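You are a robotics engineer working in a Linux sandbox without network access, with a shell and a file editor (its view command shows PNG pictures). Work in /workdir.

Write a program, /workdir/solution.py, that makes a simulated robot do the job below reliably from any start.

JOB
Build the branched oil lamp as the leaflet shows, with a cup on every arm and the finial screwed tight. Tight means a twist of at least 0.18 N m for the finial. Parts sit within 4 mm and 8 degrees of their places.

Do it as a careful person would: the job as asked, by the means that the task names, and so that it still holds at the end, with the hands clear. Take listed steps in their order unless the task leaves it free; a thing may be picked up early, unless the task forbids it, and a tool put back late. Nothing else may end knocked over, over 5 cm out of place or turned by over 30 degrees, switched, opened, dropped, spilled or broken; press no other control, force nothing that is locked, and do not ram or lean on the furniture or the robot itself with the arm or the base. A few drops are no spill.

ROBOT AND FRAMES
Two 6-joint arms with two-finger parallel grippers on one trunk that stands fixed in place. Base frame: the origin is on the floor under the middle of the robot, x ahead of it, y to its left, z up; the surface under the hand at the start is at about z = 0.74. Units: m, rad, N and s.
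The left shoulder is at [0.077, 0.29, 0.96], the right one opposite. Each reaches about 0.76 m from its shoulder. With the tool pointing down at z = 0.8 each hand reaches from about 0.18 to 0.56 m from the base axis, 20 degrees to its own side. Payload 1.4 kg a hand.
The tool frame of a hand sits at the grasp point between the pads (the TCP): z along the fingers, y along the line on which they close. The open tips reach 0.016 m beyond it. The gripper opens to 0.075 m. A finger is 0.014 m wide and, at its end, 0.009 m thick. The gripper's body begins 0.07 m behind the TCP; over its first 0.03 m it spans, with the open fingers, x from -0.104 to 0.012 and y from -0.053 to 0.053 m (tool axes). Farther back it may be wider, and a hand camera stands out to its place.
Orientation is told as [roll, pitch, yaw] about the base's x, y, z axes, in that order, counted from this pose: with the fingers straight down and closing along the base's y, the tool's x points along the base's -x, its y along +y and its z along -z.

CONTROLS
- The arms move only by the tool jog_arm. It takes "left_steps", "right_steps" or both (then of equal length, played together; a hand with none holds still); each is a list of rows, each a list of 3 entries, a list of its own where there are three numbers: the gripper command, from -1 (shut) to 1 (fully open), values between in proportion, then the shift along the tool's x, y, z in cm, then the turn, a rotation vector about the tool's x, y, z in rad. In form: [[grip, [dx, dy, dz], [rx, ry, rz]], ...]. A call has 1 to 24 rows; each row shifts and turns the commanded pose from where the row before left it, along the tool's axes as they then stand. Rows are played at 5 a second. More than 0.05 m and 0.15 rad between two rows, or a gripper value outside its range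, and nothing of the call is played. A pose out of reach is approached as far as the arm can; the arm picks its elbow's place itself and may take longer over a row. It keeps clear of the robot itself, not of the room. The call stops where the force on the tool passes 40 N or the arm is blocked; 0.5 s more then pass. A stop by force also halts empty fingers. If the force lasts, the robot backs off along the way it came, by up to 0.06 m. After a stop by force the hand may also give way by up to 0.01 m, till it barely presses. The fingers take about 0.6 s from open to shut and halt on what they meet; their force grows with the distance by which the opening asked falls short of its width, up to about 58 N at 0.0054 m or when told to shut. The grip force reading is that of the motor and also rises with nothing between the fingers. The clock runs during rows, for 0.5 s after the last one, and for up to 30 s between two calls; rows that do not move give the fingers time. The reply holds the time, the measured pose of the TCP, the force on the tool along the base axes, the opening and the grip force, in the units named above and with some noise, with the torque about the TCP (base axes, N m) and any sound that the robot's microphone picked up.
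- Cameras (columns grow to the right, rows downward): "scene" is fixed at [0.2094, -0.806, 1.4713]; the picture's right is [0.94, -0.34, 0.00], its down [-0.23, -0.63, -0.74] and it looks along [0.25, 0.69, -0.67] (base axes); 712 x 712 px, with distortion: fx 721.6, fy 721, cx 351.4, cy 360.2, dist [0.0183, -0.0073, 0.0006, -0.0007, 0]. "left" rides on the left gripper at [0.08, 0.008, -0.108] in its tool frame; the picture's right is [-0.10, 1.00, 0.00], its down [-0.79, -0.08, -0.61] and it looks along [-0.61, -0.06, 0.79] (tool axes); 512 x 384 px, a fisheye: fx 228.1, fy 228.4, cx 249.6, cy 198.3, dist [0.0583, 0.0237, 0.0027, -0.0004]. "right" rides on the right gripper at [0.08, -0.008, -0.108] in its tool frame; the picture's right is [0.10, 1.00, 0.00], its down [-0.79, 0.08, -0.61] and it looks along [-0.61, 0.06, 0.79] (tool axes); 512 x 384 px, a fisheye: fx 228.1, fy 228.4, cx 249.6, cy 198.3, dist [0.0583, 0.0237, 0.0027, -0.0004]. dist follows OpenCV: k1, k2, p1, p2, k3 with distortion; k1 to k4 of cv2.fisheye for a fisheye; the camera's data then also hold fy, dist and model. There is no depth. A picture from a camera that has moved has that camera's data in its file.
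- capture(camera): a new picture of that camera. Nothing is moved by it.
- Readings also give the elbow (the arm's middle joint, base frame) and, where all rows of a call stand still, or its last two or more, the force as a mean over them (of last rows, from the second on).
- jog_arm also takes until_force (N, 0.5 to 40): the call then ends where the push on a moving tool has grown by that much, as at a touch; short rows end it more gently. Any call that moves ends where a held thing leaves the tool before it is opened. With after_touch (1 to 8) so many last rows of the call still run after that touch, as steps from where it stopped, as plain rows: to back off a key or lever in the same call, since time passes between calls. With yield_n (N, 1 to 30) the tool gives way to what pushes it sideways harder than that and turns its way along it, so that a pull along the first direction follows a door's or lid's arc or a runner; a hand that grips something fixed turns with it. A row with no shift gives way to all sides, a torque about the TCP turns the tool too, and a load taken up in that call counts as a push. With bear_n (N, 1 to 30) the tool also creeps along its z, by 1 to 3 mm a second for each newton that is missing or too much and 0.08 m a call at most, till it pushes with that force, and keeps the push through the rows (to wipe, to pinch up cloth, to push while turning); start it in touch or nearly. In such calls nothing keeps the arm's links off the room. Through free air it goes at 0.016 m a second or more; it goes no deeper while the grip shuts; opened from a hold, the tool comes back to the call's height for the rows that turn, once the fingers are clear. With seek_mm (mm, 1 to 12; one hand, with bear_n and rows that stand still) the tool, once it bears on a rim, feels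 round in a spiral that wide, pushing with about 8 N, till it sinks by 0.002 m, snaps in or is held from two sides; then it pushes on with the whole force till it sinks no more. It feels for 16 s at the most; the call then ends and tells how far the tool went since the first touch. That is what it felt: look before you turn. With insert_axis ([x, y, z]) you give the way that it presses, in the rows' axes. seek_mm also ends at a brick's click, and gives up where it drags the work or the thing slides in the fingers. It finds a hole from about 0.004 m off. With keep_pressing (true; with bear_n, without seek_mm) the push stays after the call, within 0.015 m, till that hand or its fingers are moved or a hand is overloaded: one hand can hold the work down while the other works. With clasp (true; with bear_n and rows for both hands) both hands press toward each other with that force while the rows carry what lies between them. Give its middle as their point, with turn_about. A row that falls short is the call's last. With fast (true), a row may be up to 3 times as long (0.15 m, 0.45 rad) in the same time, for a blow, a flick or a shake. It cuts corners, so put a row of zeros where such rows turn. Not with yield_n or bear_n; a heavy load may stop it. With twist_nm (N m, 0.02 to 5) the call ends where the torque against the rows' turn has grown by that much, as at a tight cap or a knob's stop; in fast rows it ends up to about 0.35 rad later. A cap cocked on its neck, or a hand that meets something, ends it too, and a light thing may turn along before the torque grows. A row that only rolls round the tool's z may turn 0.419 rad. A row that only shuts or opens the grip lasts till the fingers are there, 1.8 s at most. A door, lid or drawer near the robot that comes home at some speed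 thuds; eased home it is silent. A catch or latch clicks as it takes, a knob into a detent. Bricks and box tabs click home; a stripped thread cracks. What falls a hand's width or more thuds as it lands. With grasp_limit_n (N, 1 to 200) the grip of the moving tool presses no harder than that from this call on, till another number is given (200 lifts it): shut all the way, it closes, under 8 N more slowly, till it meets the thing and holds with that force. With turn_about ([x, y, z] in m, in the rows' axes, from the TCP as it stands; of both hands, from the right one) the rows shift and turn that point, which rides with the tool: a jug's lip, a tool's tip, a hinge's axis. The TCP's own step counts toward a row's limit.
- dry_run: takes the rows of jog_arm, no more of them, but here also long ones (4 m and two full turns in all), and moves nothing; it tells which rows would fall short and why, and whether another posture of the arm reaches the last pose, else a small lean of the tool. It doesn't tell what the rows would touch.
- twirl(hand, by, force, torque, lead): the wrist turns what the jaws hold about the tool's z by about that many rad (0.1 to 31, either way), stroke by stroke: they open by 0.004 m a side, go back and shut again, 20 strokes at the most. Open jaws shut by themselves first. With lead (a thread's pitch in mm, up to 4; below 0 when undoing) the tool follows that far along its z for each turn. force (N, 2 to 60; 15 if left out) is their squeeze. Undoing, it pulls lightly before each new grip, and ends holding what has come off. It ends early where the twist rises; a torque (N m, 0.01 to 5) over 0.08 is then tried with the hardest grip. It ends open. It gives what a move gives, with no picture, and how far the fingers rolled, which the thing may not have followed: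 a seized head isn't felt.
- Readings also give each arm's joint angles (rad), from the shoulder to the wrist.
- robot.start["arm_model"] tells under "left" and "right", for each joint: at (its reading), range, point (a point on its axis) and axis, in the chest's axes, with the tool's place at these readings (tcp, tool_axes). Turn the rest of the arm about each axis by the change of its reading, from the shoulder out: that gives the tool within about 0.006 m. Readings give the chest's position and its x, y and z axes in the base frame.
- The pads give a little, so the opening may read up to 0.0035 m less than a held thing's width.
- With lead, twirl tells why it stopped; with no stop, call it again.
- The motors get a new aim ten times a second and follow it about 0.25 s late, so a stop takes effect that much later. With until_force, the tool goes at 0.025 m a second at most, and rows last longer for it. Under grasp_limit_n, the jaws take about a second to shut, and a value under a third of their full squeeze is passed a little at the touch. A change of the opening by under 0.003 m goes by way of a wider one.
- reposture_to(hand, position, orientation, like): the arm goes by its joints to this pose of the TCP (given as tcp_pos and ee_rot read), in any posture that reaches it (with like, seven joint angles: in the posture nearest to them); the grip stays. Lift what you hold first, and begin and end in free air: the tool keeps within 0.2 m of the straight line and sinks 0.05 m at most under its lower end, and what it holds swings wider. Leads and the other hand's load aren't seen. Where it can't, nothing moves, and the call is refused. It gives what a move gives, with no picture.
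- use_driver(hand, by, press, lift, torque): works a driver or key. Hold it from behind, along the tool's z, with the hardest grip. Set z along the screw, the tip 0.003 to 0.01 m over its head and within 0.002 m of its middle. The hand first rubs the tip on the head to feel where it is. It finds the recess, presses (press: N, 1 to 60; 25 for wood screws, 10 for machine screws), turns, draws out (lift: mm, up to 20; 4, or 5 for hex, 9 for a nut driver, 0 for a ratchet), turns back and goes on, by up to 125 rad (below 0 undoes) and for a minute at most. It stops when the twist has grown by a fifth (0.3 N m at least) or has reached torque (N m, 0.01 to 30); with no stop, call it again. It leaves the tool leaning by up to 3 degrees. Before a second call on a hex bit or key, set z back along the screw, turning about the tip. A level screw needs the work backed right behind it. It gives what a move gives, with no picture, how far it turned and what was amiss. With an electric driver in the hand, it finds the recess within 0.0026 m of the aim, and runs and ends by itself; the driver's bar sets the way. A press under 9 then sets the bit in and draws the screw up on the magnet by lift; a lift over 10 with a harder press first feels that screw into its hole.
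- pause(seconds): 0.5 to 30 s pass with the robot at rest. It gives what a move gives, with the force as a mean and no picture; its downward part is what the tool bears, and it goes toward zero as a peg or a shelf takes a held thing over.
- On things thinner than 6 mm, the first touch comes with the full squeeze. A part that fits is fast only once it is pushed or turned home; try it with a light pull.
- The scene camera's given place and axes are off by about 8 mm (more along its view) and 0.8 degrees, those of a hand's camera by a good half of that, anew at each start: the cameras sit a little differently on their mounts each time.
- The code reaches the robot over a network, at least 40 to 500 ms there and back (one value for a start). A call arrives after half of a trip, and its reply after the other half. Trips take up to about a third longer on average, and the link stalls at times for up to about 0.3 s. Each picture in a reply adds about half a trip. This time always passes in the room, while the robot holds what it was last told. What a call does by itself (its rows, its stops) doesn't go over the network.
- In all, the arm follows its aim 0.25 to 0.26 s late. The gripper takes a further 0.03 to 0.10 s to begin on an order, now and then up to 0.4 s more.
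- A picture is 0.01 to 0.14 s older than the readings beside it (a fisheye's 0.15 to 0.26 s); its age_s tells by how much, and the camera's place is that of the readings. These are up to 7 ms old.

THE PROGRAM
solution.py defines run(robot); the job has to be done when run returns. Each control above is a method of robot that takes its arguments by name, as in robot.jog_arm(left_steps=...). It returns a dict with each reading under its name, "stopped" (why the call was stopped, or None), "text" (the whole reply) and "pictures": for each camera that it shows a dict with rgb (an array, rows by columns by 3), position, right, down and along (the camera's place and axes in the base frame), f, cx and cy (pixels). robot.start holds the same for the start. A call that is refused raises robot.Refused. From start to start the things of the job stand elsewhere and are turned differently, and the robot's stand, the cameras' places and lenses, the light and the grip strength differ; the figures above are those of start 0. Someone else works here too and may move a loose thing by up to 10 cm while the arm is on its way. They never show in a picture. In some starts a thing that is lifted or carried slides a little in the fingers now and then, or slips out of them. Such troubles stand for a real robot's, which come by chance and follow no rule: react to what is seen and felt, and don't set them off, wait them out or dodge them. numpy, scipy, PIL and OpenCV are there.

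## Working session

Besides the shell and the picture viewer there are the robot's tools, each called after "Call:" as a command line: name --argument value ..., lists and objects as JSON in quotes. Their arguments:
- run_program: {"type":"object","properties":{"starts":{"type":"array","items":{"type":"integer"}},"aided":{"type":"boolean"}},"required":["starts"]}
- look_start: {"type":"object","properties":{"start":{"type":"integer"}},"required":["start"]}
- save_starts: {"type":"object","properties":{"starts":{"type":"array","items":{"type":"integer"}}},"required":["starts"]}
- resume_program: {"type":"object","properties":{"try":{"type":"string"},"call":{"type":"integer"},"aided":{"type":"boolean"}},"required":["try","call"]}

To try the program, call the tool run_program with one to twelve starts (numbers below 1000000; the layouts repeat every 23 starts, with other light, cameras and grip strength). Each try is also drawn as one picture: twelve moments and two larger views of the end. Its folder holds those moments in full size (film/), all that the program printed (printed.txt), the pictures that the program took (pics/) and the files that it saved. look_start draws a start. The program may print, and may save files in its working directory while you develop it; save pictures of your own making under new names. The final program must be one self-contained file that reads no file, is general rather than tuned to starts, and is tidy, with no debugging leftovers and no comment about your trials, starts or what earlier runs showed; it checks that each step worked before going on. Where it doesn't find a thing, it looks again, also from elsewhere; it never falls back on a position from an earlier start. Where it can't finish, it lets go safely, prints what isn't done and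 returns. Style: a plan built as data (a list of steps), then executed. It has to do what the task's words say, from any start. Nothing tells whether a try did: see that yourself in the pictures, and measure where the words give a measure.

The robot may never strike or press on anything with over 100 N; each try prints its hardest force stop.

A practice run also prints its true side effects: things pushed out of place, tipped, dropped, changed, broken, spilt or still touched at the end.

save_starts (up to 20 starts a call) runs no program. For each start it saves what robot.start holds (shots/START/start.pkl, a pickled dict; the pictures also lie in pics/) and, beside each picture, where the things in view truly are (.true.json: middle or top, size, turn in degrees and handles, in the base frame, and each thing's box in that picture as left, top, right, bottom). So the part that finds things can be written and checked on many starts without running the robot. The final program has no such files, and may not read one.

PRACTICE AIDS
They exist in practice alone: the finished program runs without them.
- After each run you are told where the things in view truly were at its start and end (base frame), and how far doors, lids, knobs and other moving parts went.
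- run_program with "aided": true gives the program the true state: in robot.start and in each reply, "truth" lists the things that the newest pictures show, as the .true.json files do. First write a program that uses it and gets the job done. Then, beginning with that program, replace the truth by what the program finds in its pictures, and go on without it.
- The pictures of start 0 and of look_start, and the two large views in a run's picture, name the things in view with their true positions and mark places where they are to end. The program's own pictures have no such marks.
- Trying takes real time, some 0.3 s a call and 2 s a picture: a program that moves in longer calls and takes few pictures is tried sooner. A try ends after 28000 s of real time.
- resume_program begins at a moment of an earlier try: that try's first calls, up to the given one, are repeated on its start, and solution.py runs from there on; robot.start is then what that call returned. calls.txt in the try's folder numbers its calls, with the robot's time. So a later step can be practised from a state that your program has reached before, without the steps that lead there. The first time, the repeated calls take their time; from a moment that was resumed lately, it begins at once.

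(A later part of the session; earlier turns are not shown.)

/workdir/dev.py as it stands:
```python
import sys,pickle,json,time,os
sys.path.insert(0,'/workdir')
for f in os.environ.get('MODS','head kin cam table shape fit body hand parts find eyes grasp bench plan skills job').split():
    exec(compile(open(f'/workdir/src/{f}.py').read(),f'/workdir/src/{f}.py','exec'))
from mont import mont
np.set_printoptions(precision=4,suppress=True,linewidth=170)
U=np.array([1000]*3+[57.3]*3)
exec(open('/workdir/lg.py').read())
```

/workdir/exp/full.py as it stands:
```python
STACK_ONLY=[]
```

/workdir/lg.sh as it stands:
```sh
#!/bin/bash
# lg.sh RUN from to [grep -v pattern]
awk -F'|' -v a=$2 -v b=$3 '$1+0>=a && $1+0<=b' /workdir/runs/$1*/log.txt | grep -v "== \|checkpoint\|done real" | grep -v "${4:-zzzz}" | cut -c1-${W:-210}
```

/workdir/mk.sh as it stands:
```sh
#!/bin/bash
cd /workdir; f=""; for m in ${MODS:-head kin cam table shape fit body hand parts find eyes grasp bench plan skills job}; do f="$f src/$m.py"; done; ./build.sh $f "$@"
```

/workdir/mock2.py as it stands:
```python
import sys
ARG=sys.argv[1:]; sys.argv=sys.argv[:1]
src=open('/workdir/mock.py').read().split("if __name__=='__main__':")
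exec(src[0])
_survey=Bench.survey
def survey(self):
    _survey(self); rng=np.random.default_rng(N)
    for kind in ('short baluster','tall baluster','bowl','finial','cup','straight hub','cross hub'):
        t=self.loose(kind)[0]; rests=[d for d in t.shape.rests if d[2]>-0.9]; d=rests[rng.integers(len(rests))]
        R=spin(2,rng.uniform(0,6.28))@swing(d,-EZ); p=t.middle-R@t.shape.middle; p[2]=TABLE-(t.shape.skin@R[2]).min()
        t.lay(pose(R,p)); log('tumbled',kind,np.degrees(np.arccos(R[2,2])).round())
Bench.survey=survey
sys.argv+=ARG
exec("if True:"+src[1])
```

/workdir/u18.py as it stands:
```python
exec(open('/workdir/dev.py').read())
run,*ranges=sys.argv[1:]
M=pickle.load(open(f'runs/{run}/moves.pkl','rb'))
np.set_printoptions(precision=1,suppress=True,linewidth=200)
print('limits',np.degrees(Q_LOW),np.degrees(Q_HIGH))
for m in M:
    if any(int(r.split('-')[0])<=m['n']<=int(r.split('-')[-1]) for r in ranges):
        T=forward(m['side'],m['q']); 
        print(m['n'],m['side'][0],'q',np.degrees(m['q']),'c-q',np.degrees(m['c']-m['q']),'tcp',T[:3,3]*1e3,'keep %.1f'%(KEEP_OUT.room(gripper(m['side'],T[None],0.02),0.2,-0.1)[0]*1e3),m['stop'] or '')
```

```bash
cd /workdir && cut -c1-130 runs/mock/24.txt | grep -v "VP" | head -70; grep WARN runs/mock/27.txt | cut -c1-100
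```

```text
0 find the parts
4 tumbled short baluster 115.0
4 tumbled tall baluster 88.0
4 tumbled bowl 180.0
4 tumbled finial 104.0
4 tumbled cup 61.0
4 tumbled straight hub 90.0
4 tumbled cross hub 90.0
4 place the foot
4    plan_stagings left cup[ 0.31 -0.03] cpu 0.6 50
4    plan_stagings right cup[ 0.31 -0.03] cpu 0.4 50
10   width 40.6 of 40.6
11    pick left cup[ 0.31 -0.03] cpu 0.1 
11    plan_stagings left cup[ 0.31 -0.03] cpu 0.1 50
18    put_down left cpu 0.1 
18    plan_stagings left cross hub[ 0.3  -0.18] cpu 1.4 0
18    plan_stagings right cross hub[ 0.3  -0.18] cpu 1.2 0
18    plan_stagings left long arm[0.44 0.03] cpu 0.3 28
18    plan_stagings right long arm[0.44 0.03] cpu 0.4 34
23    WARN glide room -2.5 left reach_for pick
25   width 18.8 of 18.8
26    pick left long arm[0.44 0.03] cpu 0.1 
26    plan_stagings left long arm[0.44 0.03] cpu 0.3 23
29    WARN glide room -5.4 left let_go put_down
32    put_down left cpu 0.1 
32    plan_stagings left cross hub[ 0.3  -0.18] cpu 1.4 0
32    plan_stagings right cross hub[ 0.3  -0.18] cpu 1.3 0
32    plan_slides left cpu 0.3 24
32    plan_slides right cpu 0.7 37
38   width 9.0 of 9.0
39   slid [-2.3157 -0.9287 -1.6513  0.0056 -0.4225 -0.1389] [-0.8  1.3  0.2] 0.009
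49   felt [1.3208 1.8208 1.5708] [0. 0. 0.] 0.0 [-9.7307 -9.7306 -8.    ]
57    slide left cpu 0.6 
57 mount dish 1 of 1
57    plan_direct right dish[ 0.62 -0.32] cpu 0.7 42
57    plan_direct left dish[ 0.62 -0.32] cpu 0.3 0
63   width 24.0 of 24.0
64    pick right dish[ 0.62 -0.32] cpu 0.1 
64    plan_direct right dish[ 0.62 -0.32] cpu 0.3 66
67   off [ 0.0059  0.0176 24.9992  0.003  -0.001  -0.    ]
70   off [ 0.0059  0.0177  2.9982  0.0032 -0.001  -0.    ]
72   tap [0. 0.] [-0.1379 -0.0723 -8.7296]
84   end [ 0.0083  0.0123 -1.0089  0.0027 -0.0019  0.0002]
87   sits [-0.  0.  0.  0.  0.  0.]
87    seat right pivot -0.53 drop 0.000 cpu 0.6 
87 mount short baluster 1 of 1
87    plan_direct right short baluster[ 0.64 -0.15] cpu 0.2 6
87    plan_direct left short baluster[ 0.64 -0.15] cpu 0.2 0
93   width 35.8 of 35.8
94    pick right short baluster[ 0.64 -0.15] cpu 0.1 
94    plan_direct right short baluster[ 0.64 -0.15] cpu 0.1 15
98   off [-0.0039  0.0043 25.005   0.001   0.001   0.    ]
101   off [-0.0039  0.0043  3.0043  0.0012  0.0011  0.    ]
103   tap [0. 0.] [-0.7647 -0.0375 -9.5678]
110   end [-0.0055  0.0061 21.5348  0.002   0.0019  0.    ]
113   sits [-0.  0.  0.  0.  0.  0.]
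113    seat right pivot -0.00 drop 0.023 cpu 0.6 
113 mount cross hub 1 of 1
113    plan_direct right cross hub[ 0.3  -0.18] cpu 0.0 0
113    plan_direct left cross hub[ 0.3  -0.18] cpu 0.0 0
113    plan_pass right cross hub[ 0.3  -0.18] cpu 0.6 
113    plan_pass left cross hub[ 0.3  -0.18] cpu 0.7 
113    plan_stagings left cross hub[ 0.3  -0.18] cpu 1.7 0
113    plan_stagings right cross hub[ 0.3  -0.18] cpu 1.2 0
113    plan_stagings left cross hub[ 0.3  -0.18] cpu 1.7 0
113    plan_stagings right cross hub[ 0.3  -0.18] cpu 1.2 0
113    plan_stagings left cross hub[ 0.3  -0.18] cpu 1.7 0
113    plan_stagings right cross hub[ 0.3  -0.18] cpu 1.3 0
113    plan_stagings left cross hub[ 0.3  -0.18] cpu 2.2 0
113    plan_stagings right cross hub[ 0.3  -0.18] cpu 1.7 0
16    WARN glide room -1.1 right let_go put_down
160    WARN glide room -2.5 left reach_for pick
204    WARN glide room -2.5 left reach_for pick
242    WARN glide room -1.5 left let_go put_down
250    WARN glide room -2.5 left reach_for pick
294    WARN glide room -2.5 left reach_for pick
447    WARN glide room -2.5 left reach_for pick
478    WARN glide room -2.5 left reach_for pick
484    WARN glide room -3.8 left let_go put_down
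491    WARN glide room -2.5 left reach_for pick
497    WARN glide room -3.4 left let_go put_down
504    WARN glide room -2.5 left reach_for pick
511    WARN glide room -4.0 left let_go put_down
519    WARN glide room -2.5 left reach_for pick
```

```bash
cd /workdir && export OMP_NUM_THREADS=1 && cp -r src src_ctx17a && sed -i "s/,'straight hub','cross hub')/)/" mock2.py && ./mk.sh exp/dbg.py exp/full.py exp/e11.py && python3 -c "import ast;ast.parse(open('solution.py').read())" && (timeout 900 python3 mock2.py 24 28 > v/m24.txt 2>&1 &)
df -h /workdir | tail -1; du -sh runs
```

```text
/dev/vda        252G   13G   70G  15% /
11G	runs
```

Call:
run_program --starts '[95,102,103,105,106,112,113,114]'

```text
start 95: the program ran to its end; ended at 1674 s after 680 calls; force stops 0; side effects: none; picture: runs/030_start95/film.png
truly, at the start (base frame, m): lamp foot middle [0.395, -0.114, 0.849], turned 152.0 degrees; drip dish middle [0.586, -0.287, 0.751], turned 76.0 degrees; short baluster middle [0.583, -0.167, 0.755], turned 65.0 degrees; cross hub middle [0.485, -0.563, 0.749], turned 38.0 degrees; long lamp arm middle [0.349, 0.231, 0.747], turned 101.0 degrees; oil cup middle [0.536, -0.017, 0.754], turned -11.0 degrees; long lamp arm middle [0.418, 0.295, 0.769], turned 96.0 degrees; oil cup middle [0.383, 0.072, 0.754], turned 163.0 degrees; long lamp arm middle [0.628, 0.147, 0.747], turned 64.0 degrees; oil cup middle [0.655, -0.086, 0.754], turned 14.0 degrees; long lamp arm middle [0.659, 0.008, 0.748], turned 55.0 degrees; oil cup middle [0.473, 0.062, 0.754], turned -150.0 degrees; tall baluster middle [0.347, -0.424, 0.77], turned -124.0 degrees; straight hub middle [0.617, -0.458, 0.749], turned 96.0 degrees; short lamp arm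 middle [0.353, 0.414, 0.747], turned -115.0 degrees; oil cup middle [0.654, 0.329, 0.754], turned 111.0 degrees
truly, at the end (base frame, m): lamp foot middle [0.364, -0.091, 0.849], turned 133.0 degrees; drip dish middle [0.365, -0.091, 0.775], turned 91.0 degrees; short baluster middle [0.364, -0.091, 0.801], turned 136.0 degrees; cross hub middle [0.364, -0.091, 0.825], turned -46.0 degrees; long lamp arm middle [0.349, 0.231, 0.747], turned 101.0 degrees; oil cup middle [0.536, -0.017, 0.754], turned -11.0 degrees; long lamp arm middle [0.418, 0.295, 0.769], turned 96.0 degrees; oil cup middle [0.383, 0.072, 0.754], turned 163.0 degrees; long lamp arm middle [0.628, 0.147, 0.747], turned 64.0 degrees; oil cup middle [0.655, -0.086, 0.754], turned 14.0 degrees; long lamp arm middle [0.659, 0.008, 0.748], turned 55.0 degrees; oil cup middle [0.473, 0.062, 0.754], turned -150.0 degrees; tall baluster middle [0.347, -0.424, 0.77], turned -124.0 degrees; straight hub middle [0.617, -0.458, 0.749], turned 96.0 degrees; short lamp arm middle [0.353, 0.414, 0.747], turned -115.0 degrees; oil cup middle [0.654, 0.329, 0.754], turned 111.0 degrees
93 place the foot: the left hand finds no way
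110 place the foot: the left hand finds no way
477 mount long arm 1 of 4: the left hand finds no way
494 mount long arm 1 of 4: the left hand finds no way
511 mount long arm 1 of 4: the left hand finds no way
528 mount long arm 1 of 4: the left hand finds no way
545 mount long arm 1 of 4: the left hand finds no way
562 mount long arm 1 of 4: the left hand finds no way
579 mount long arm 1 of 4: the left hand finds no way
596 mount long arm 1 of 4: the left hand finds no way
613 mount long arm 1 of 4: the left hand finds no way
630 mount long arm 1 of 4: the left hand finds no way
647 mount long arm 1 of 4: the left hand finds no way
664 mount long arm 1 of 4: the left hand finds no way
680 undone ['mount long arm 1 of 4'] 18

start 102: the program ran to its end; ended at 2776 s after 1054 calls; force stops 0; side effects: none; picture: runs/030_start102/film.png
truly, at the start (base frame, m): lamp foot middle [0.375, -0.133, 0.849], turned -84.0 degrees; drip dish middle [0.681, -0.097, 0.751], turned -56.0 degrees; short baluster middle [0.427, -0.009, 0.755], turned -47.0 degrees; cross hub middle [0.227, -0.07, 0.749], turned -131.0 degrees; long lamp arm middle [0.361, 0.248, 0.747], turned -114.0 degrees; oil cup middle [0.336, 0.103, 0.754], turned -155.0 degrees; long lamp arm middle [0.565, 0.249, 0.747], turned -48.0 degrees; oil cup middle [0.23, 0.112, 0.754], turned 5.0 degrees; long lamp arm middle [0.581, 0.408, 0.748], turned -177.0 degrees; oil cup middle [0.566, 0.126, 0.754], turned 112.0 degrees; long lamp arm middle [0.4, 0.431, 0.769], turned 83.0 degrees; oil cup middle [0.493, 0.193, 0.754], turned 154.0 degrees; tall baluster middle [0.433, -0.352, 0.77], turned -135.0 degrees; straight hub middle [0.332, -0.315, 0.749], turned -139.0 degrees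; short lamp arm middle [0.441, 0.084, 0.747], turned -163.0 degrees; oil cup middle [0.291, 0.016, 0.754], turned 109.0 degrees
truly, at the end (base frame, m): lamp foot middle [0.361, -0.102, 0.849], turned -132.0 degrees; drip dish middle [0.362, -0.102, 0.775], turned -79.0 degrees; short baluster middle [0.362, -0.102, 0.801], turned 2.0 degrees; cross hub middle [0.361, -0.102, 0.825], turned 49.0 degrees; long lamp arm middle [0.411, -0.146, 0.841], turned -41.0 degrees; oil cup middle [0.458, -0.211, 0.755], turned 5.0 degrees; long lamp arm middle [0.312, -0.059, 0.841], turned 139.0 degrees; oil cup middle [0.433, -0.021, 0.87], turned 87.0 degrees; long lamp arm middle [0.318, -0.151, 0.841], turned -131.0 degrees; oil cup middle [0.442, -0.173, 0.87], turned 23.0 degrees; long lamp arm middle [0.405, -0.053, 0.841], turned 49.0 degrees; oil cup middle [0.41, -0.051, 0.949], turned 140.0 degrees; tall baluster middle [0.362, -0.102, 0.864], turned -81.0 degrees; straight hub middle [0.361, -0.102, 0.903], turned -134.0 degrees; short lamp arm middle [0.394, -0.068, 0.92], turned 46.0 degrees; oil cup middle [0.291, -0.183, 0.87], turned -101.0 degrees
583 mount cup 1 of 6: the cup does not sit on the long arm
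669 mount cup 2 of 6: the cup does not sit on the long arm
1052 mount cup 6 of 6: no cup can be taken
1052 mount cup 6 of 6: no cup can be taken
1052 mount cup 6 of 6: no cup can be taken
1052 mount cup 6 of 6: no cup can be taken
1052 mount cup 6 of 6: no cup can be taken
1052 mount cup 6 of 6: no cup can be taken
1052 mount cup 6 of 6: no cup can be taken
1052 mount cup 6 of 6: no cup can be taken
1052 mount cup 6 of 6: no cup can be taken
1052 mount cup 6 of 6: no cup can be taken
1052 mount cup 6 of 6: no cup can be taken
1052 mount cup 6 of 6: no cup can be taken
1054 undone ['mount cup 6 of 6'] 5

start 103: the program ran to its end; ended at 4051 s after 1374 calls; force stops 1, the hardest at 40 N; side effects: none; picture: runs/030_start103/film.png
truly, at the start (base frame, m): lamp foot middle [0.399, -0.139, 0.849], turned -50.0 degrees; drip dish middle [0.672, -0.244, 0.751], turned -149.0 degrees; short baluster middle [0.48, -0.486, 0.755], turned 129.0 degrees; cross hub middle [0.469, -0.325, 0.749], turned 131.0 degrees; long lamp arm middle [0.422, 0.43, 0.753], turned 65.0 degrees; oil cup middle [0.555, -0.026, 0.754], turned 48.0 degrees; long lamp arm middle [0.547, 0.222, 0.747], turned -170.0 degrees; oil cup middle [0.662, 0.189, 0.754], turned -28.0 degrees; long lamp arm middle [0.468, 0.183, 0.753], turned -93.0 degrees; oil cup middle [0.354, 0.068, 0.754], turned -52.0 degrees; long lamp arm middle [0.667, 0.078, 0.748], turned -43.0 degrees; oil cup middle [0.555, 0.047, 0.754], turned -40.0 degrees; tall baluster middle [0.396, -0.424, 0.77], turned -165.0 degrees; straight hub middle [0.55, -0.49, 0.749], turned -71.0 degrees; short lamp arm middle [0.571, 0.131, 0.747], turned 98.0 degrees; oil cup middle [0.586, -0.111,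 0.754], turned 80.0 degrees
truly, at the end (base frame, m): lamp foot middle [0.365, -0.107, 0.849], turned -46.0 degrees; drip dish middle [0.364, -0.107, 0.775], turned -101.0 degrees; short baluster middle [0.365, -0.107, 0.801], turned -145.0 degrees; cross hub middle [0.365, -0.107, 0.825], turned -137.0 degrees; long lamp arm middle [0.316, -0.152, 0.841], turned -137.0 degrees; oil cup middle [0.438, -0.186, 0.87], turned 12.0 degrees; long lamp arm middle [0.41, -0.155, 0.841], turned -47.0 degrees; oil cup middle [0.311, -0.153, 0.949], turned -82.0 degrees; long lamp arm middle [0.32, -0.059, 0.841], turned 133.0 degrees; oil cup middle [0.285, -0.18, 0.87], turned -90.0 degrees; long lamp arm middle [0.413, -0.062, 0.841], turned 43.0 degrees; oil cup middle [0.418, -0.061, 0.949], turned -35.0 degrees; tall baluster middle [0.365, -0.108, 0.864], turned 179.0 degrees; straight hub middle [0.364, -0.107, 0.903], turned 41.0 degrees; short lamp arm middle [0.4, -0.076, 0.92], turned 41.0 degrees; oil cup middle [0.443, -0.034, 0.87], turned 79.0 degrees
507 mount long arm 4 of 4: the right hand was held up
514 mount long arm 4 of 4: the right hand was held up
652 mount cup 1 of 6: the cup is not where it was
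1374 undone [] 0

start 105: the program ran to its end; ended at 611 s after 249 calls; force stops 0; side effects: none; picture: runs/030_start105/film.png
truly, at the start (base frame, m): lamp foot middle [0.486, 0.016, 0.849], turned -89.0 degrees; drip dish middle [0.442, -0.294, 0.751], turned -12.0 degrees; short baluster middle [0.642, -0.03, 0.755], turned 91.0 degrees; cross hub middle [0.53, -0.477, 0.749], turned 44.0 degrees; long lamp arm middle [0.393, 0.387, 0.769], turned 87.0 degrees; oil cup middle [0.434, 0.174, 0.754], turned -126.0 degrees; long lamp arm middle [0.327, 0.141, 0.747], turned -94.0 degrees; oil cup middle [0.649, 0.235, 0.754], turned -58.0 degrees; long lamp arm middle [0.473, 0.382, 0.769], turned 87.0 degrees; oil cup middle [0.538, -0.164, 0.754], turned -141.0 degrees; long lamp arm middle [0.657, 0.089, 0.747], turned -134.0 degrees; oil cup middle [0.343, 0.267, 0.754], turned -29.0 degrees; tall baluster middle [0.347, -0.164, 0.77], turned -69.0 degrees; straight hub middle [0.459, -0.105, 0.749], turned 138.0 degrees; short lamp arm middle [0.298, 0.388, 0.741], turned 5.0 degrees; oil cup middle [0.681, 0.314, 0.754], turned -108.0 degrees
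truly, at the end (base frame, m): lamp foot middle [0.358, -0.114, 0.849], turned -44.0 degrees; drip dish middle [0.357, -0.113, 0.775], turned 31.0 degrees; short baluster middle [0.656, -0.015, 0.756], turned 123.0 degrees; cross hub middle [0.53, -0.477, 0.749], turned 44.0 degrees; long lamp arm middle [0.393, 0.387, 0.769], turned 87.0 degrees; oil cup middle [0.434, 0.174, 0.754], turned -126.0 degrees; long lamp arm middle [0.327, 0.141, 0.747], turned -94.0 degrees; oil cup middle [0.649, 0.235, 0.754], turned -58.0 degrees; long lamp arm middle [0.473, 0.382, 0.769], turned 87.0 degrees; oil cup middle [0.445, -0.379, 0.754], turned -170.0 degrees; long lamp arm middle [0.657, 0.089, 0.747], turned -134.0 degrees; oil cup middle [0.343, 0.267, 0.754], turned -29.0 degrees; tall baluster middle [0.35, -0.411, 0.77], turned -117.0 degrees; straight hub middle [0.412, -0.486, 0.749], turned 70.0 degrees; short lamp arm middle [0.298, 0.388, 0.741], turned 5.0 degrees; oil cup middle [0.681, 0.314, 0.754], turned -108.0 degrees
171 mount short baluster 1 of 1: the short baluster slipped out of the fingers
198 mount short baluster 1 of 1: the short baluster slipped out of the fingers
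248 mount short baluster 1 of 1: no short baluster can be taken
248 mount short baluster 1 of 1: no short baluster can be taken
248 mount short baluster 1 of 1: no short baluster can be taken
248 mount short baluster 1 of 1: no short baluster can be taken
248 mount short baluster 1 of 1: no short baluster can be taken
248 mount short baluster 1 of 1: no short baluster can be taken
248 mount short baluster 1 of 1: no short baluster can be taken
248 mount short baluster 1 of 1: no short baluster can be taken
248 mount short baluster 1 of 1: no short baluster can be taken
248 mount short baluster 1 of 1: no short baluster can be taken
249 undone ['mount short baluster 1 of 1'] 20

start 106: the program ran to its end; ended at 5327 s after 1855 calls; force stops 0; side effects: none; picture: runs/030_start106/film.png
truly, at the start (base frame, m): lamp foot middle [0.49, -0.09, 0.849], turned -90.0 degrees; drip dish middle [0.626, -0.342, 0.751], turned 28.0 degrees; short baluster middle [0.599, -0.471, 0.755], turned -102.0 degrees; cross hub middle [0.429, -0.432, 0.749], turned 163.0 degrees; long lamp arm middle [0.321, 0.335, 0.743], turned 3.0 degrees; oil cup middle [0.365, -0.078, 0.754], turned 133.0 degrees; long lamp arm middle [0.458, 0.013, 0.747], turned -141.0 degrees; oil cup middle [0.335, 0.239, 0.754], turned -136.0 degrees; long lamp arm middle [0.624, -0.086, 0.748], turned -52.0 degrees; oil cup middle [0.646, -0.21, 0.754], turned 158.0 degrees; long lamp arm middle [0.647, 0.154, 0.747], turned 91.0 degrees; oil cup middle [0.631, 0.039, 0.754], turned -111.0 degrees; tall baluster middle [0.34, -0.247, 0.77], turned -68.0 degrees; straight hub middle [0.349, -0.149, 0.749], turned 33.0 degrees; short lamp arm middle [0.42, 0.179, 0.747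], turned 38.0 degrees; oil cup middle [0.342, 0.053, 0.754], turned 55.0 degrees
truly, at the end (base frame, m): lamp foot middle [0.354, -0.115, 0.849], turned -54.0 degrees; drip dish middle [0.355, -0.114, 0.775], turned 62.0 degrees; short baluster middle [0.354, -0.114, 0.801], turned -30.0 degrees; cross hub middle [0.354, -0.115, 0.825], turned -145.0 degrees; long lamp arm middle [0.392, -0.169, 0.841], turned -55.0 degrees; oil cup middle [0.266, -0.176, 0.87], turned 93.0 degrees; long lamp arm middle [0.408, -0.077, 0.841], turned 35.0 degrees; oil cup middle [0.412, -0.075, 0.949], turned 77.0 degrees; long lamp arm middle [0.3, -0.152, 0.841], turned -145.0 degrees; oil cup middle [0.416, -0.203, 0.87], turned 153.0 degrees; long lamp arm middle [0.317, -0.06, 0.841], turned 125.0 degrees; oil cup middle [0.295, -0.154, 0.949], turned -78.0 degrees; tall baluster middle [0.354, -0.114, 0.864], turned -28.0 degrees; straight hub middle [0.354, -0.114, 0.903], turned 34.0 degrees; short lamp arm middle [0.393, -0.088, 0.92], turned 34.0 degrees; oil cup middle [0.294, -0.026, 0.87], turned -14.0 degrees
267 mount cross hub 1 of 1: the cross hub slipped out of the fingers
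337 mount long arm 1 of 4: the long arm slipped out of the fingers
385 mount long arm 1 of 4: the long arm does not sit in the fingers as it should
734 mount cup 2 of 6: the cup does not sit on the long arm
1083 mount cup 4 of 6: the cup slipped out of the fingers
1210 mount cup 4 of 6: the bowl slipped out of the fingers
1307 mount cup 4 of 6: no cup can be taken
1855 undone [] 0

start 112: the program ran to its end; ended at 3038 s after 1223 calls; force stops 0; side effects: none; picture: runs/030_start112/film.png
truly, at the start (base frame, m): lamp foot middle [0.483, 0.083, 0.849], turned -87.0 degrees; drip dish middle [0.685, -0.121, 0.751], turned -50.0 degrees; short baluster middle [0.528, -0.111, 0.755], turned -94.0 degrees; cross hub middle [0.503, -0.202, 0.749], turned -100.0 degrees; long lamp arm middle [0.513, 0.388, 0.747], turned -172.0 degrees; oil cup middle [0.585, 0.211, 0.754], turned 100.0 degrees; long lamp arm middle [0.348, 0.16, 0.747], turned -91.0 degrees; oil cup middle [0.455, 0.206, 0.754], turned -33.0 degrees; long lamp arm middle [0.644, 0.364, 0.753], turned -6.0 degrees; oil cup middle [0.615, 0.053, 0.754], turned -107.0 degrees; long lamp arm middle [0.702, 0.191, 0.747], turned -83.0 degrees; oil cup middle [0.625, 0.132, 0.754], turned 138.0 degrees; tall baluster middle [0.465, -0.095, 0.77], turned 34.0 degrees; straight hub middle [0.636, -0.337, 0.749], turned 21.0 degrees; short lamp arm middle [0.479, 0.559, 0.747], turned 10.0 degrees; oil cup middle [0.599, 0.293, 0.754], turned 0.0 degrees
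truly, at the end (base frame, m): lamp foot middle [0.368, -0.109, 0.849], turned -138.0 degrees; drip dish middle [0.369, -0.108, 0.775], turned -39.0 degrees; short baluster middle [0.368, -0.108, 0.801], turned -115.0 degrees; cross hub middle [0.369, -0.109, 0.825], turned -49.0 degrees; long lamp arm middle [0.326, -0.059, 0.841], turned 131.0 degrees; oil cup middle [0.439, -0.19, 0.87], turned 84.0 degrees; long lamp arm middle [0.412, -0.158, 0.841], turned -49.0 degrees; oil cup middle [0.298, -0.027, 0.87], turned -75.0 degrees; long lamp arm middle [0.319, -0.152, 0.841], turned -139.0 degrees; long lamp arm middle [0.419, -0.066, 0.841], turned 41.0 degrees; oil cup middle [0.287, -0.179, 0.87], turned 75.0 degrees; tall baluster middle [0.368, -0.109, 0.864], turned 25.0 degrees; straight hub middle [0.368, -0.109, 0.903], turned 37.0 degrees; short lamp arm middle [0.331, -0.137, 0.92], turned -143.0 degrees; oil cup middle [0.312, -0.151, 0.949], turned -69.0 degrees; short lamp arm middle [0.406, -0.08, 0.92], turned 37.0 degrees
401 mount long arm 3 of 4: the long arm slipped out of the fingers
1223 undone [] 0

start 113: the program ran to its end; ended at 5097 s after 1674 calls; force stops 0; side effects: tree cup0 on the floor; picture: runs/030_start113/film.png
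truly, at the start (base frame, m): lamp foot middle [0.47, -0.091, 0.849], turned 3.0 degrees; drip dish middle [0.637, -0.108, 0.751], turned 96.0 degrees; short baluster middle [0.624, -0.253, 0.755], turned -16.0 degrees; cross hub middle [0.405, -0.251, 0.749], turned -83.0 degrees; long lamp arm middle [0.525, 0.155, 0.747], turned -147.0 degrees; oil cup middle [0.395, 0.041, 0.754], turned -167.0 degrees; long lamp arm middle [0.416, 0.134, 0.747], turned -76.0 degrees; oil cup middle [0.391, 0.407, 0.754], turned -88.0 degrees; long lamp arm middle [0.643, 0.282, 0.748], turned 128.0 degrees; oil cup middle [0.526, 0.026, 0.754], turned -88.0 degrees; long lamp arm middle [0.607, 0.468, 0.769], turned 94.0 degrees; oil cup middle [0.514, 0.317, 0.754], turned 49.0 degrees; tall baluster middle [0.384, -0.391, 0.77], turned 101.0 degrees; straight hub middle [0.493, -0.389, 0.749], turned -170.0 degrees; short lamp arm middle [0.401, 0.239, 0.747], turned -8.0 degrees; oil cup middle [0.53, 0.245, 0.754], turned -168.0 degrees
truly, at the end (base frame, m): lamp foot middle [0.36, -0.105, 0.849], turned -42.0 degrees; drip dish middle [0.36, -0.105, 0.775], turned 100.0 degrees; short baluster middle [0.36, -0.104, 0.801], turned -9.0 degrees; cross hub middle [0.36, -0.105, 0.825], turned -43.0 degrees; long lamp arm middle [0.405, -0.056, 0.841], turned 47.0 degrees; oil cup middle [0.371, -0.389, 0.015], turned 132.0 degrees; long lamp arm middle [0.408, -0.149, 0.841], turned -43.0 degrees; oil cup middle [0.415, -0.507, 0.754], turned -142.0 degrees; long lamp arm middle [0.312, -0.06, 0.841], turned 137.0 degrees; oil cup middle [0.63, -0.31, 0.754], turned 89.0 degrees; tall baluster middle [0.384, -0.391, 0.77], turned 101.0 degrees; straight hub middle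 [0.493, -0.389, 0.749], turned -170.0 degrees; short lamp arm middle [0.401, 0.239, 0.747], turned -8.0 degrees; oil cup middle [0.439, -0.177, 0.87], turned 113.0 degrees; short lamp arm middle [0.652, 0.189, 0.747], turned -9.0 degrees; oil cup middle [0.433, -0.026, 0.87], turned -49.0 degrees
248 mount long arm 1 of 4: the long arm slipped out of the fingers
541 mount cup 1 of 6: the cup does not sit on the long arm
1006 mount cup 4 of 6: the cup does not get to its seat
1319 mount cup 4 of 6: the cup slipped out of the fingers
1674 mount cup 4 of 6: the cup does not get to its seat
EXC ^^^^
  File "solution.py", line 2909, in find_parts
    bench.find_missing()
    ~~~~~~~~~~~~~~~~~~^^
  File "solution.py", line 3192, in find_missing
    if time.time()-T0>LIMIT: raise RuntimeError('time is up')
                             ^^^^^^^^^^^^^^^^^^^^^^^^^^^^^^^^
RuntimeError: time is up

start 114: the program ran to its end; ended at 3140 s after 1228 calls; force stops 1, the hardest at 40 N; side effects: none; picture: runs/030_start114/film.png
truly, at the start (base frame, m): lamp foot middle [0.34, -0.14, 0.849], turned -90.0 degrees; drip dish middle [0.535, -0.304, 0.751], turned -24.0 degrees; short baluster middle [0.476, -0.133, 0.755], turned 83.0 degrees; cross hub middle [0.212, -0.166, 0.749], turned 65.0 degrees; long lamp arm middle [0.477, 0.187, 0.747], turned 60.0 degrees; oil cup middle [0.548, 0.008, 0.754], turned 43.0 degrees; long lamp arm middle [0.198, 0.183, 0.747], turned 117.0 degrees; oil cup middle [0.341, 0.006, 0.754], turned 1.0 degrees; long lamp arm middle [0.452, 0.081, 0.748], turned 162.0 degrees; oil cup middle [0.308, 0.071, 0.754], turned -5.0 degrees; long lamp arm middle [0.36, 0.24, 0.769], turned 90.0 degrees; oil cup middle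 [0.198, 0.028, 0.754], turned -17.0 degrees; tall baluster middle [0.491, -0.452, 0.77], turned 17.0 degrees; straight hub middle [0.434, -0.503, 0.749], turned -115.0 degrees; short lamp arm middle [0.241, 0.367, 0.747], turned 25.0 degrees; oil cup middle [0.535, -0.161, 0.754], turned -93.0 degrees
truly, at the end (base frame, m): lamp foot middle [0.349, -0.113, 0.849], turned -130.0 degrees; drip dish middle [0.348, -0.114, 0.775], turned -35.0 degrees; short baluster middle [0.348, -0.114, 0.801], turned 5.0 degrees; cross hub middle [0.349, -0.113, 0.825], turned -43.0 degrees; long lamp arm middle [0.398, -0.157, 0.841], turned -43.0 degrees; oil cup middle [0.398, -0.062, 0.949], turned 41.0 degrees; long lamp arm middle [0.305, -0.162, 0.841], turned -133.0 degrees; oil cup middle [0.422, -0.033, 0.87], turned 0.0 degrees; long lamp arm middle [0.301, -0.069, 0.841], turned 137.0 degrees; oil cup middle [0.277, -0.192, 0.87], turned -72.0 degrees; long lamp arm middle [0.393, -0.065, 0.841], turned 47.0 degrees; oil cup middle [0.301, -0.164, 0.949], turned -127.0 degrees; tall baluster middle [0.35, -0.114, 0.864], turned 45.0 degrees; straight hub middle [0.349, -0.113, 0.903], turned 47.0 degrees; short lamp arm middle [0.316, -0.147, 0.92], turned -133.0 degrees; oil cup middle [0.429, -0.186, 0.87], turned -115.0 degrees
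415 mount long arm 3 of 4: the long arm slipped out of the fingers
1228 undone [] 0
```

```bash
cd /workdir && export OMP_NUM_THREADS=1; cat v/m24.txt; W=170 ./lg.sh 030_start95 70 112 "plan_" | head -30; python3 u18.py 030_start95 76-82 460-466; W=170 ./lg.sh 030_start95 455 480 "zzz" | head
```

```text
24 FAIL [mount finial 1 of 1] calls 539 rows 6133 pics 279 cpu 103 {'pick': 22, 'tight': 11, 'put_down': 4, 'slide': 1, 'hand_over': 6}
28 FAIL [mount short baluster 1 of 1] calls 86 rows 909 pics 28 cpu 26 {'pick': 3, 'put_down': 2, 'slide': 1}
70|158    glide [-0.6 -0.2 -0.2] F [  0.   2. -12.] w 9.9
72|160    SHORT ['left hand out of reach, approached as far as the arm can: row 1 (row 1: the arm would meet the other arm; short by 0.035 m and 0.087 rad)']
72|160    glide [16.3 -5.7 43.3] F [-2.  4. -3.] w 20.0
75|168    glide [12.6 -1.6 24.4] F [0. 5. 0.] w 19.8
77|172    SHORT ["left hand out of reach, approached as far as the arm can: row 1 (row 1: the arm can't take that pose from this posture; short by 0.0 m and 0.07 rad)"]
78|176    glide [ 1.2 -5.3 -1.5] F [0. 1. 0.] w 20.5
79|178   felt [-3.08 -2.86 -3.09] [11.  11.  10.9] -31.0 [-0.12 -0.31 -0.2 ]
80|179    glide [1.2 0.4 0.4] F [-4. 10.  3.] w 11.2
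82|182    glide [ -5.8 -11.6  -6.3] F [-0. -0. -1.] w 17.1
86|196   fit foot [-2.4  0.7  0.   0.  -0.1  0.8] l=0.72 s=0.97/79,0.82/105 | rod [-2.6  0.6  0.1  0.  -0.1  0.8] l=-0.12 s=0.72/237,0.50/270 loc [1, 1]
86|196  > slide left grasp pinch [ 0.  0. 50.] z [ 0.    0.86 -0.51] d 7.5
93|222 PRINT place the foot: the left hand finds no way
93|222  > slide left grasp pinch [ 0.  0. 50.] z [ 0.    0.88 -0.47] d 8.9
110|275 PRINT place the foot: the left hand finds no way
110|275  > slide right grasp pinch [ 0.  0. 50.] z [ 0.    0.77 -0.64] d 6.7
limits [-148.   -87.9    2.   -87.9    2.  -118. ] [173.  118.  175.   87.9 178.  118. ]
76 l q [ 61.4  53.5  76.9  21.2 149.8  55.6] c-q [ 0.4  0.8  2.6 -2.7 -3.2 -0.2] tcp [ 421.6 -101.5  825.9] keep 63.4 
77 l q [ 61.3  53.5  77.   20.8 150.   55.1] c-q [0. 0. 0. 0. 0. 0.] tcp [ 422.8 -100.8  826.4] keep 63.6 out of reach
78 l q [ 60.8  50.2  90.9  -1.2 138.7  37.8] c-q [-0.7 -2.3  4.6 -4.6 -2.5 -1.5] tcp [ 411.  -109.   797.7] keep 59.2 
79 l q [ 60.7  50.3  90.9  -0.5 139.6  38.9] c-q [-0.5 -2.3  4.5 -5.3 -3.4 -2.6] tcp [ 412.3 -104.7  797. ] keep 60.9 
80 l q [ 61.   51.8  86.9   5.5 142.5  43.3] c-q [-0.4 -1.6  4.1 -6.1 -2.8 -4.2] tcp [ 413.6 -104.2  798.5] keep 60.6 
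81 l q [ 61.2  51.8  86.9   4.4 142.3  42.2] c-q [-0.5 -1.6  4.1 -5.  -2.6 -3.1] tcp [ 413.8 -107.3  799.6] keep 61.2 
82 l q [ 66.6  49.1  86.4  14.3 145.6  49.3] c-q [-1.  -3.4  5.1 -4.  -0.4 -1.6] tcp [ 370.5 -118.6  816.6] keep 29.5 
460 l q [17.7 35.4 96.6 53.1 90.9 29.6] c-q [-2.5 -0.8  1.2 -0.7  0.7 -2.1] tcp [373.8 179.8 819.5] keep 89.5 
461 l q [ 8.7 35.7 85.5 51.1 75.9 27.3] c-q [-2.4 -0.7  0.3 -0.4 -0.2 -2. ] tcp [453.1 179.3 865.2] keep 155.5 
462 l q [17.7 35.1 96.8 53.  91.  29.7] c-q [-2.5 -0.5  1.1 -0.7  0.6 -2.1] tcp [374.  180.1 820.5] keep 89.5 
463 l q [ 8.8 35.4 85.8 50.5 76.1 27.8] c-q [-2.5 -0.5  0.   0.1 -0.4 -2.5] tcp [454.1 178.5 865.8] keep 155.3 
464 l q [17.7 35.3 96.7 52.9 90.9 29.6] c-q [-2.5 -0.7  1.2 -0.6  0.7 -2. ] tcp [374.5 179.7 819.9] keep 90.1 
465 l q [ 8.6 35.9 85.6 50.7 75.8 27.4] c-q [-2.3 -0.9  0.2 -0.  -0.  -2.1] tcp [454.  179.  863.8] keep 152.8 
466 l q [17.8 35.2 97.  52.7 90.9 29.6] c-q [-2.6 -0.6  0.9 -0.4  0.7 -2.1] tcp [373.5 179.  819.3] keep 89.3 
456|980    glide [ 1.5 -1.3  1.6] F [-4. -7. -1.] w 64.8
457|980   fit cross hub [-0.   0.  -0.3  0.  -0.  -0.1] l=-0.08 s=0.72/129 loc [0]
457|980   sits [ 0.12  0.06 -1.13 -0.01  0.02 -0.28]
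457|980   plan_direct right long arm[659. -14. 749.] cpu 0.0 0
457|980   plan_direct left long arm[659. -14. 749.] cpu 0.0 0
457|980   plan_pass right long arm[659. -14. 749.] cpu 1.4 False
457|980   plan_pass left long arm[659. -14. 749.] cpu 0.1 False
457|980   plan_direct left long arm[357. 221. 747.] cpu 0.0 0
457|980   plan_direct right long arm[357. 221. 747.] cpu 0.0 0
457|980   plan_pass left long arm[357. 221. 747.] cpu 1.8 True
```

```bash
cd /workdir && W=190 ./lg.sh 030_start105 160 249 "zzz" | grep -v "^248\|glide" | head -60;  W=150 ./lg.sh 030_start105 248 248 "zzz" | head -24
```

```text
160|350   fit short baluster [ 0.4 -0.4 -0.1  0.  -0.  -0. ] l=0.69 s=0.72/138 loc [1]
164|366    settle [ 1.3 -1.   3. ] [-2.7  1.5 -5.2] [ 1.3 -0.3  2.4] [0.4 0.6 0.4]
165|366   fit short baluster [ 0.5 -0.6 -0.1 -0.  -0.  -0. ] l=0.60 s=0.54/104 loc [1]
169|382    settle [ 1.3 -2.4  3.4] [-1.8  1.8 -3.1] [ 0.8 -0.4  1.1] [-1.2  0.5  0.8]
170|384   width 35.2 of 35.8
171|386    STOP jog_arm stopped in row 4 (left hand): the held thing left the tool; the comman
171|386 PRINT mount short baluster 1 of 1: the short baluster slipped out of the fingers
184|415  search 5 found [('short baluster', [635.0, -25.0, 755.0], 0.91)] missing {}
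184|415   plan_direct right short baluster[635. -25. 755.] cpu 0.5 21
184|415   plan_direct left short baluster[635. -25. 755.] cpu 0.3 27
184|415  > pick left short baluster[635. -25. 755.] grasp pinch [ 0.  0. 15.] z [-0.62 -0.41 -0.67] d 5.3
190|434   fit short baluster [ 0.5 -0.7 -0.1  0.  -0.  -0. ] l=0.70 s=0.73/141 loc [1]
191|438    settle [-0.7 -0.4 -1.2]
192|438   fit short baluster [ 0.4 -0.5 -0.1  0.  -0.   0. ] l=0.59 s=0.52/103 loc [1]
196|454    settle [-0.3 -1.6  1.3] [0.8 0.2 2.6] [ 1.3 -0.8  1.8] [-0.3  0.7 -3.4]
197|456   width 35.0 of 35.8
198|458    STOP jog_arm stopped in row 4 (left hand): the held thing left the tool; the comman
198|458 PRINT mount short baluster 1 of 1: the short baluster slipped out of the fingers
210|484  search 5 found [('short baluster', [654.0, -8.0, 756.0], 0.72)] missing {}
210|484   plan_direct right short baluster[654.  -8. 756.] cpu 0.2 0
210|484   plan_direct left short baluster[654.  -8. 756.] cpu 0.1 0
210|484   plan_pass right short baluster[654.  -8. 756.] cpu 1.4 False
210|484   plan_pass left short baluster[654.  -8. 756.] cpu 1.7 False
210|484   plan_stagings left short baluster[654.  -8. 756.] cpu 0.4 0
210|484   plan_stagings right short baluster[654.  -8. 756.] cpu 0.4 0
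210|484   plan_stagings left short baluster[654.  -8. 756.] cpu 0.3 0
210|484   plan_stagings right short baluster[654.  -8. 756.] cpu 0.4 0
210|484   plan_stagings left short baluster[654.  -8. 756.] cpu 0.3 0
210|484   plan_stagings right short baluster[654.  -8. 756.] cpu 0.3 0
210|484   plan_stagings left finial[ 609. -107.  762.] cpu 0.3 16
210|484   plan_stagings right finial[ 609. -107.  762.] cpu 0.3 47
210|484  > pick right finial[ 609. -107.  762.] grasp pinch [1. 2. 8.] z [ 0.24  0.5  -0.83] d 12.8
214|501   fit finial [ 0.1 -0.   0.  -0.   0.   0. ] l=0.86 s=0.81/104 loc [1]
216|509    settle [-0.2  0.7 -2. ] [ 0.3  0.9 -0.2]
217|509   fit finial [ 0.1  0.  -0.  -0.  -0.   0. ] l=0.84 s=0.76/103 loc [1]
218|514    settle [-0.1  0.3  0.2]
219|516   width 26.4 of 26.8
221|517   fit finial [ 0.4  0.1 -0.2 -0.2  0.  -0. ] l=0.61 s=0.42/47 loc [1]
221|517   plan_stagings right finial[ 613. -106.  803.] cpu 0.1 50
221|517  > put_down right
223|523   fit finial [-0.1 -0.   0.1  0.1  0.1 -0. ] l=0.54 s=0.70/47 loc [1]
224|527    settle [-0.1  1.9  0. ]
229|532   fit finial [-0.1  0.   0.  -0.   0.   0. ] l=0.89 s=0.87/103 loc [1]
229|532   plan_direct right short baluster[654.  -8. 756.] cpu 0.1 0
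229|532   plan_direct left short baluster[654.  -8. 756.] cpu 0.1 0
229|532   plan_pass right short baluster[654.  -8. 756.] cpu 1.2 False
229|532   plan_pass left short baluster[654.  -8. 756.] cpu 1.4 False
229|532   plan_stagings left short baluster[654.  -8. 756.] cpu 0.3 0
229|532   plan_stagings right short baluster[654.  -8. 756.] cpu 0.4 0
229|532   plan_stagings left short baluster[654.  -8. 756.] cpu 0.3 0
229|532   plan_stagings right short baluster[654.  -8. 756.] cpu 0.3 0
229|532   plan_stagings left short baluster[654.  -8. 756.] cpu 0.3 0
229|532   plan_stagings right short baluster[654.  -8. 756.] cpu 0.3 0
229|532   plan_stagings left cup[ 537. -157.  754.] cpu 0.4 43
229|532   plan_stagings right cup[ 537. -157.  754.] cpu 0.3 50
229|532  > pick right cup[ 537. -157.  754.] grasp pinch [ 0. -0. 24.] z [ 0.13 -0.38 -0.92] d 2.5
233|546   fit cup [ 0.1  0.  -0.  -0.   0.  -0. ] l=0.80 s=0.76/106 loc [1]
235|555    settle [-0.5  2.  -1. ] [-0.6  0.   0.8]
236|555   fit cup [ 0.2  0.1 -0.1 -0.   0.   0. ] l=0.81 s=0.72/106 loc [1]
237|559    settle [ 0.1  0.5 -0.1]
248|578   fit cup [ 0.   0.1 -0.  -0.  -0.  -0. ] l=0.82 s=0.74/106 loc [1]
248|578   plan_direct right short baluster[654.  -8. 756.] cpu 0.2 0
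248|578   plan_direct left short baluster[654.  -8. 756.] cpu 0.2 0
248|578   plan_pass right short baluster[654.  -8. 756.] cpu 1.0 False
248|578   plan_pass left short baluster[654.  -8. 756.] cpu 1.6 False
248|578   plan_stagings left short baluster[654.  -8. 756.] cpu 0.4 0
248|578   plan_stagings right short baluster[654.  -8. 756.] cpu 0.5 0
248|578   plan_stagings left short baluster[654.  -8. 756.] cpu 0.3 0
248|578   plan_stagings right short baluster[654.  -8. 756.] cpu 0.3 0
248|578   plan_stagings left short baluster[654.  -8. 756.] cpu 0.3 0
248|578   plan_stagings right short baluster[654.  -8. 756.] cpu 0.3 0
248|578 PRINT mount short baluster 1 of 1: no short baluster can be taken
248|578   plan_direct right short baluster[654.  -8. 756.] cpu 0.1 0
248|578   plan_direct left short baluster[654.  -8. 756.] cpu 0.1 0
248|578   plan_pass right short baluster[654.  -8. 756.] cpu 1.1 False
248|578   plan_pass left short baluster[654.  -8. 756.] cpu 1.5 False
248|578   plan_stagings left short baluster[654.  -8. 756.] cpu 0.3 0
248|578   plan_stagings right short baluster[654.  -8. 756.] cpu 0.4 0
248|578   plan_stagings left short baluster[654.  -8. 756.] cpu 0.3 0
248|578   plan_stagings right short baluster[654.  -8. 756.] cpu 0.3 0
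248|578   plan_stagings left short baluster[654.  -8. 756.] cpu 0.3 0
248|578   plan_stagings right short baluster[654.  -8. 756.] cpu 0.3 0
248|578 PRINT mount short baluster 1 of 1: no short baluster can be taken
248|578   plan_direct right short baluster[654.  -8. 756.] cpu 0.2 0
```

```bash
cd /workdir; W=200 ./lg.sh 030_start102 556 583 "plan_" | cut -c1-200 | head -50;  W=200 ./lg.sh 030_start102 645 669 "plan_\|settle" | head -40
```

```text
557|1436   fit cup [-0.1 -0.4  0.3 -0.2 -0.1 -0. ] l=0.24 s=0.71/49 loc [1]
560|1442   fit cup [ 0.7  0.8 -0.1 -0.9  1.9  0. ] l=0.33 s=0.62/59,0.68/46 | long arm [-1.   0.1  1.1  1.1  0.1 -1.5] l=0.54 s=0.48/71,0.61/211 | cross hub [ 0.2 -0.5  0.9  0.1  0.  -0.8] l=0.38 s=0.
560|1442   off [-0.64 -0.39 25.71  0.51 -0.27  3.47]
561|1447    settle [-0.8  0.3  0.2]
565|1453   fit cup [-0.2 -2.2 -0.2 -1.   0.6 -0.1] l=0.35 s=0.47/58,0.47/29,0.89/32 | long arm [ 0.   0.6 -0.9  1.  -0.2  0.8] l=0.53 s=0.70/30,0.57/176,0.40/119 | cross hub [-0.3  1.2 -0.2  0.  -0.  
565|1453   off [ 2.07 -0.34  4.73  0.23 -1.94 -0.94]
566|1458    settle [-0.5  0.2  0.1]
567|1460   tap [0. 0.] [-1.34 -0.07 -4.64]
568|1464    glide [-1.  -0.6  4.4] F [ 1. -0.  3.] w 39.6
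570|1464   fit cup [-0.1 -0.1 -1.   0.1  0.2 -0. ] l=0.31 s=0.53/59,0.69/15 | long arm [-0.2  0.3  2.2 -0.9  1.1 -0.3] l=0.37 s=0.19/20,0.51/98 loc [0, 0]
570|1464   plugged [ 1.75 -0.19 -2.73  0.09  1.34  0.33]
570|1464   end [ 1.75 -0.19 -2.73  0.09  1.34  0.33]
571|1467    glide [0.1 0.4 0.8] F [-1. -0.  3.] w 39.6
572|1468    SOUND ['heard: thud']
573|1470    glide [-0.2  0.1  0.5] F [ 0. -0. -2.] w 47.6
575|1470   fit cup [ 0.2 -0.1  0.2 -0.   0.1  0.1] l=0.09 s=0.33/88,0.09/52 loc [0, 0]
583|1492   fit long arm [-0.1 -0.6  0.1 -0.4 -0.8 -0.1] l=0.08 s=0.33/117,0.35/77,0.48/40 loc [1, 1, 1]
583|1492   fit cup [-0.6 -0.1  0.2  0.4  0.5 -0.3] l=0.03 s=0.09/117,0.20/113,0.17/100 loc [1, 1, 1]
583|1492 PRINT mount cup 1 of 6: the cup does not sit on the long arm
651|1672   fit cup [-2.2 -1.2  0.3 -0.8  1.3 -0. ] l=0.41 s=0.54/59,0.00/0,0.57/61 | long arm [ 0.2  0.7 -1.   0.9 -0.1  0.4] l=0.62 s=0.66/35,0.69/117,0.53/128 | cross hub [-0.1  0.9 -0.2  0.  -0.  -
651|1672   off [ 2.87  1.86  4.64  1.83 -0.91 -0.44]
653|1679   tap [0. 0.] [-1.   -0.61 -4.08]
654|1683    glide [2.5 1.  4.9] F [ 1. -0.  3.] w 38.9
656|1683   fit cup [-1.4 -1.2  0.8 -1.1  2.   0. ] l=0.28 s=0.31/59,0.60/50 | long arm [ 0.2  1.5 -0.  -0.5 -0.1 -0.5] l=0.13 s=0.21/38,0.40/102 loc [0, 0]
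656|1683   plugged [-1.76  1.65  2.52  0.51 -1.14  0.7 ]
656|1683   end [-1.76  1.65  2.52  0.51 -1.14  0.7 ]
657|1685    glide [0.5 0.1 0.8] F [-0. -1.  2.] w 38.9
659|1688    glide [0.2 0.1 0.4] F [ 0.  1. -2.] w 47.9
661|1688   fit cup [ 0.2  0.1 -0.1 -0.2 -0.1  0.1] l=0.13 s=0.28/87,0.51/47 loc [0, 0]
669|1712   fit long arm [ 0.  -0.6  0.1 -1.1 -1.1  0.3] l=0.53 s=0.77/160,0.53/51,0.53/53 loc [1, 1, 1]
669|1712   fit cup [-0.2 -0.   0.  -0.   0.4 -0.4] l=0.10 s=0.24/108,0.37/107,0.26/98 loc [1, 1, 1]
669|1712 PRINT mount cup 2 of 6: the cup does not sit on the long arm
```

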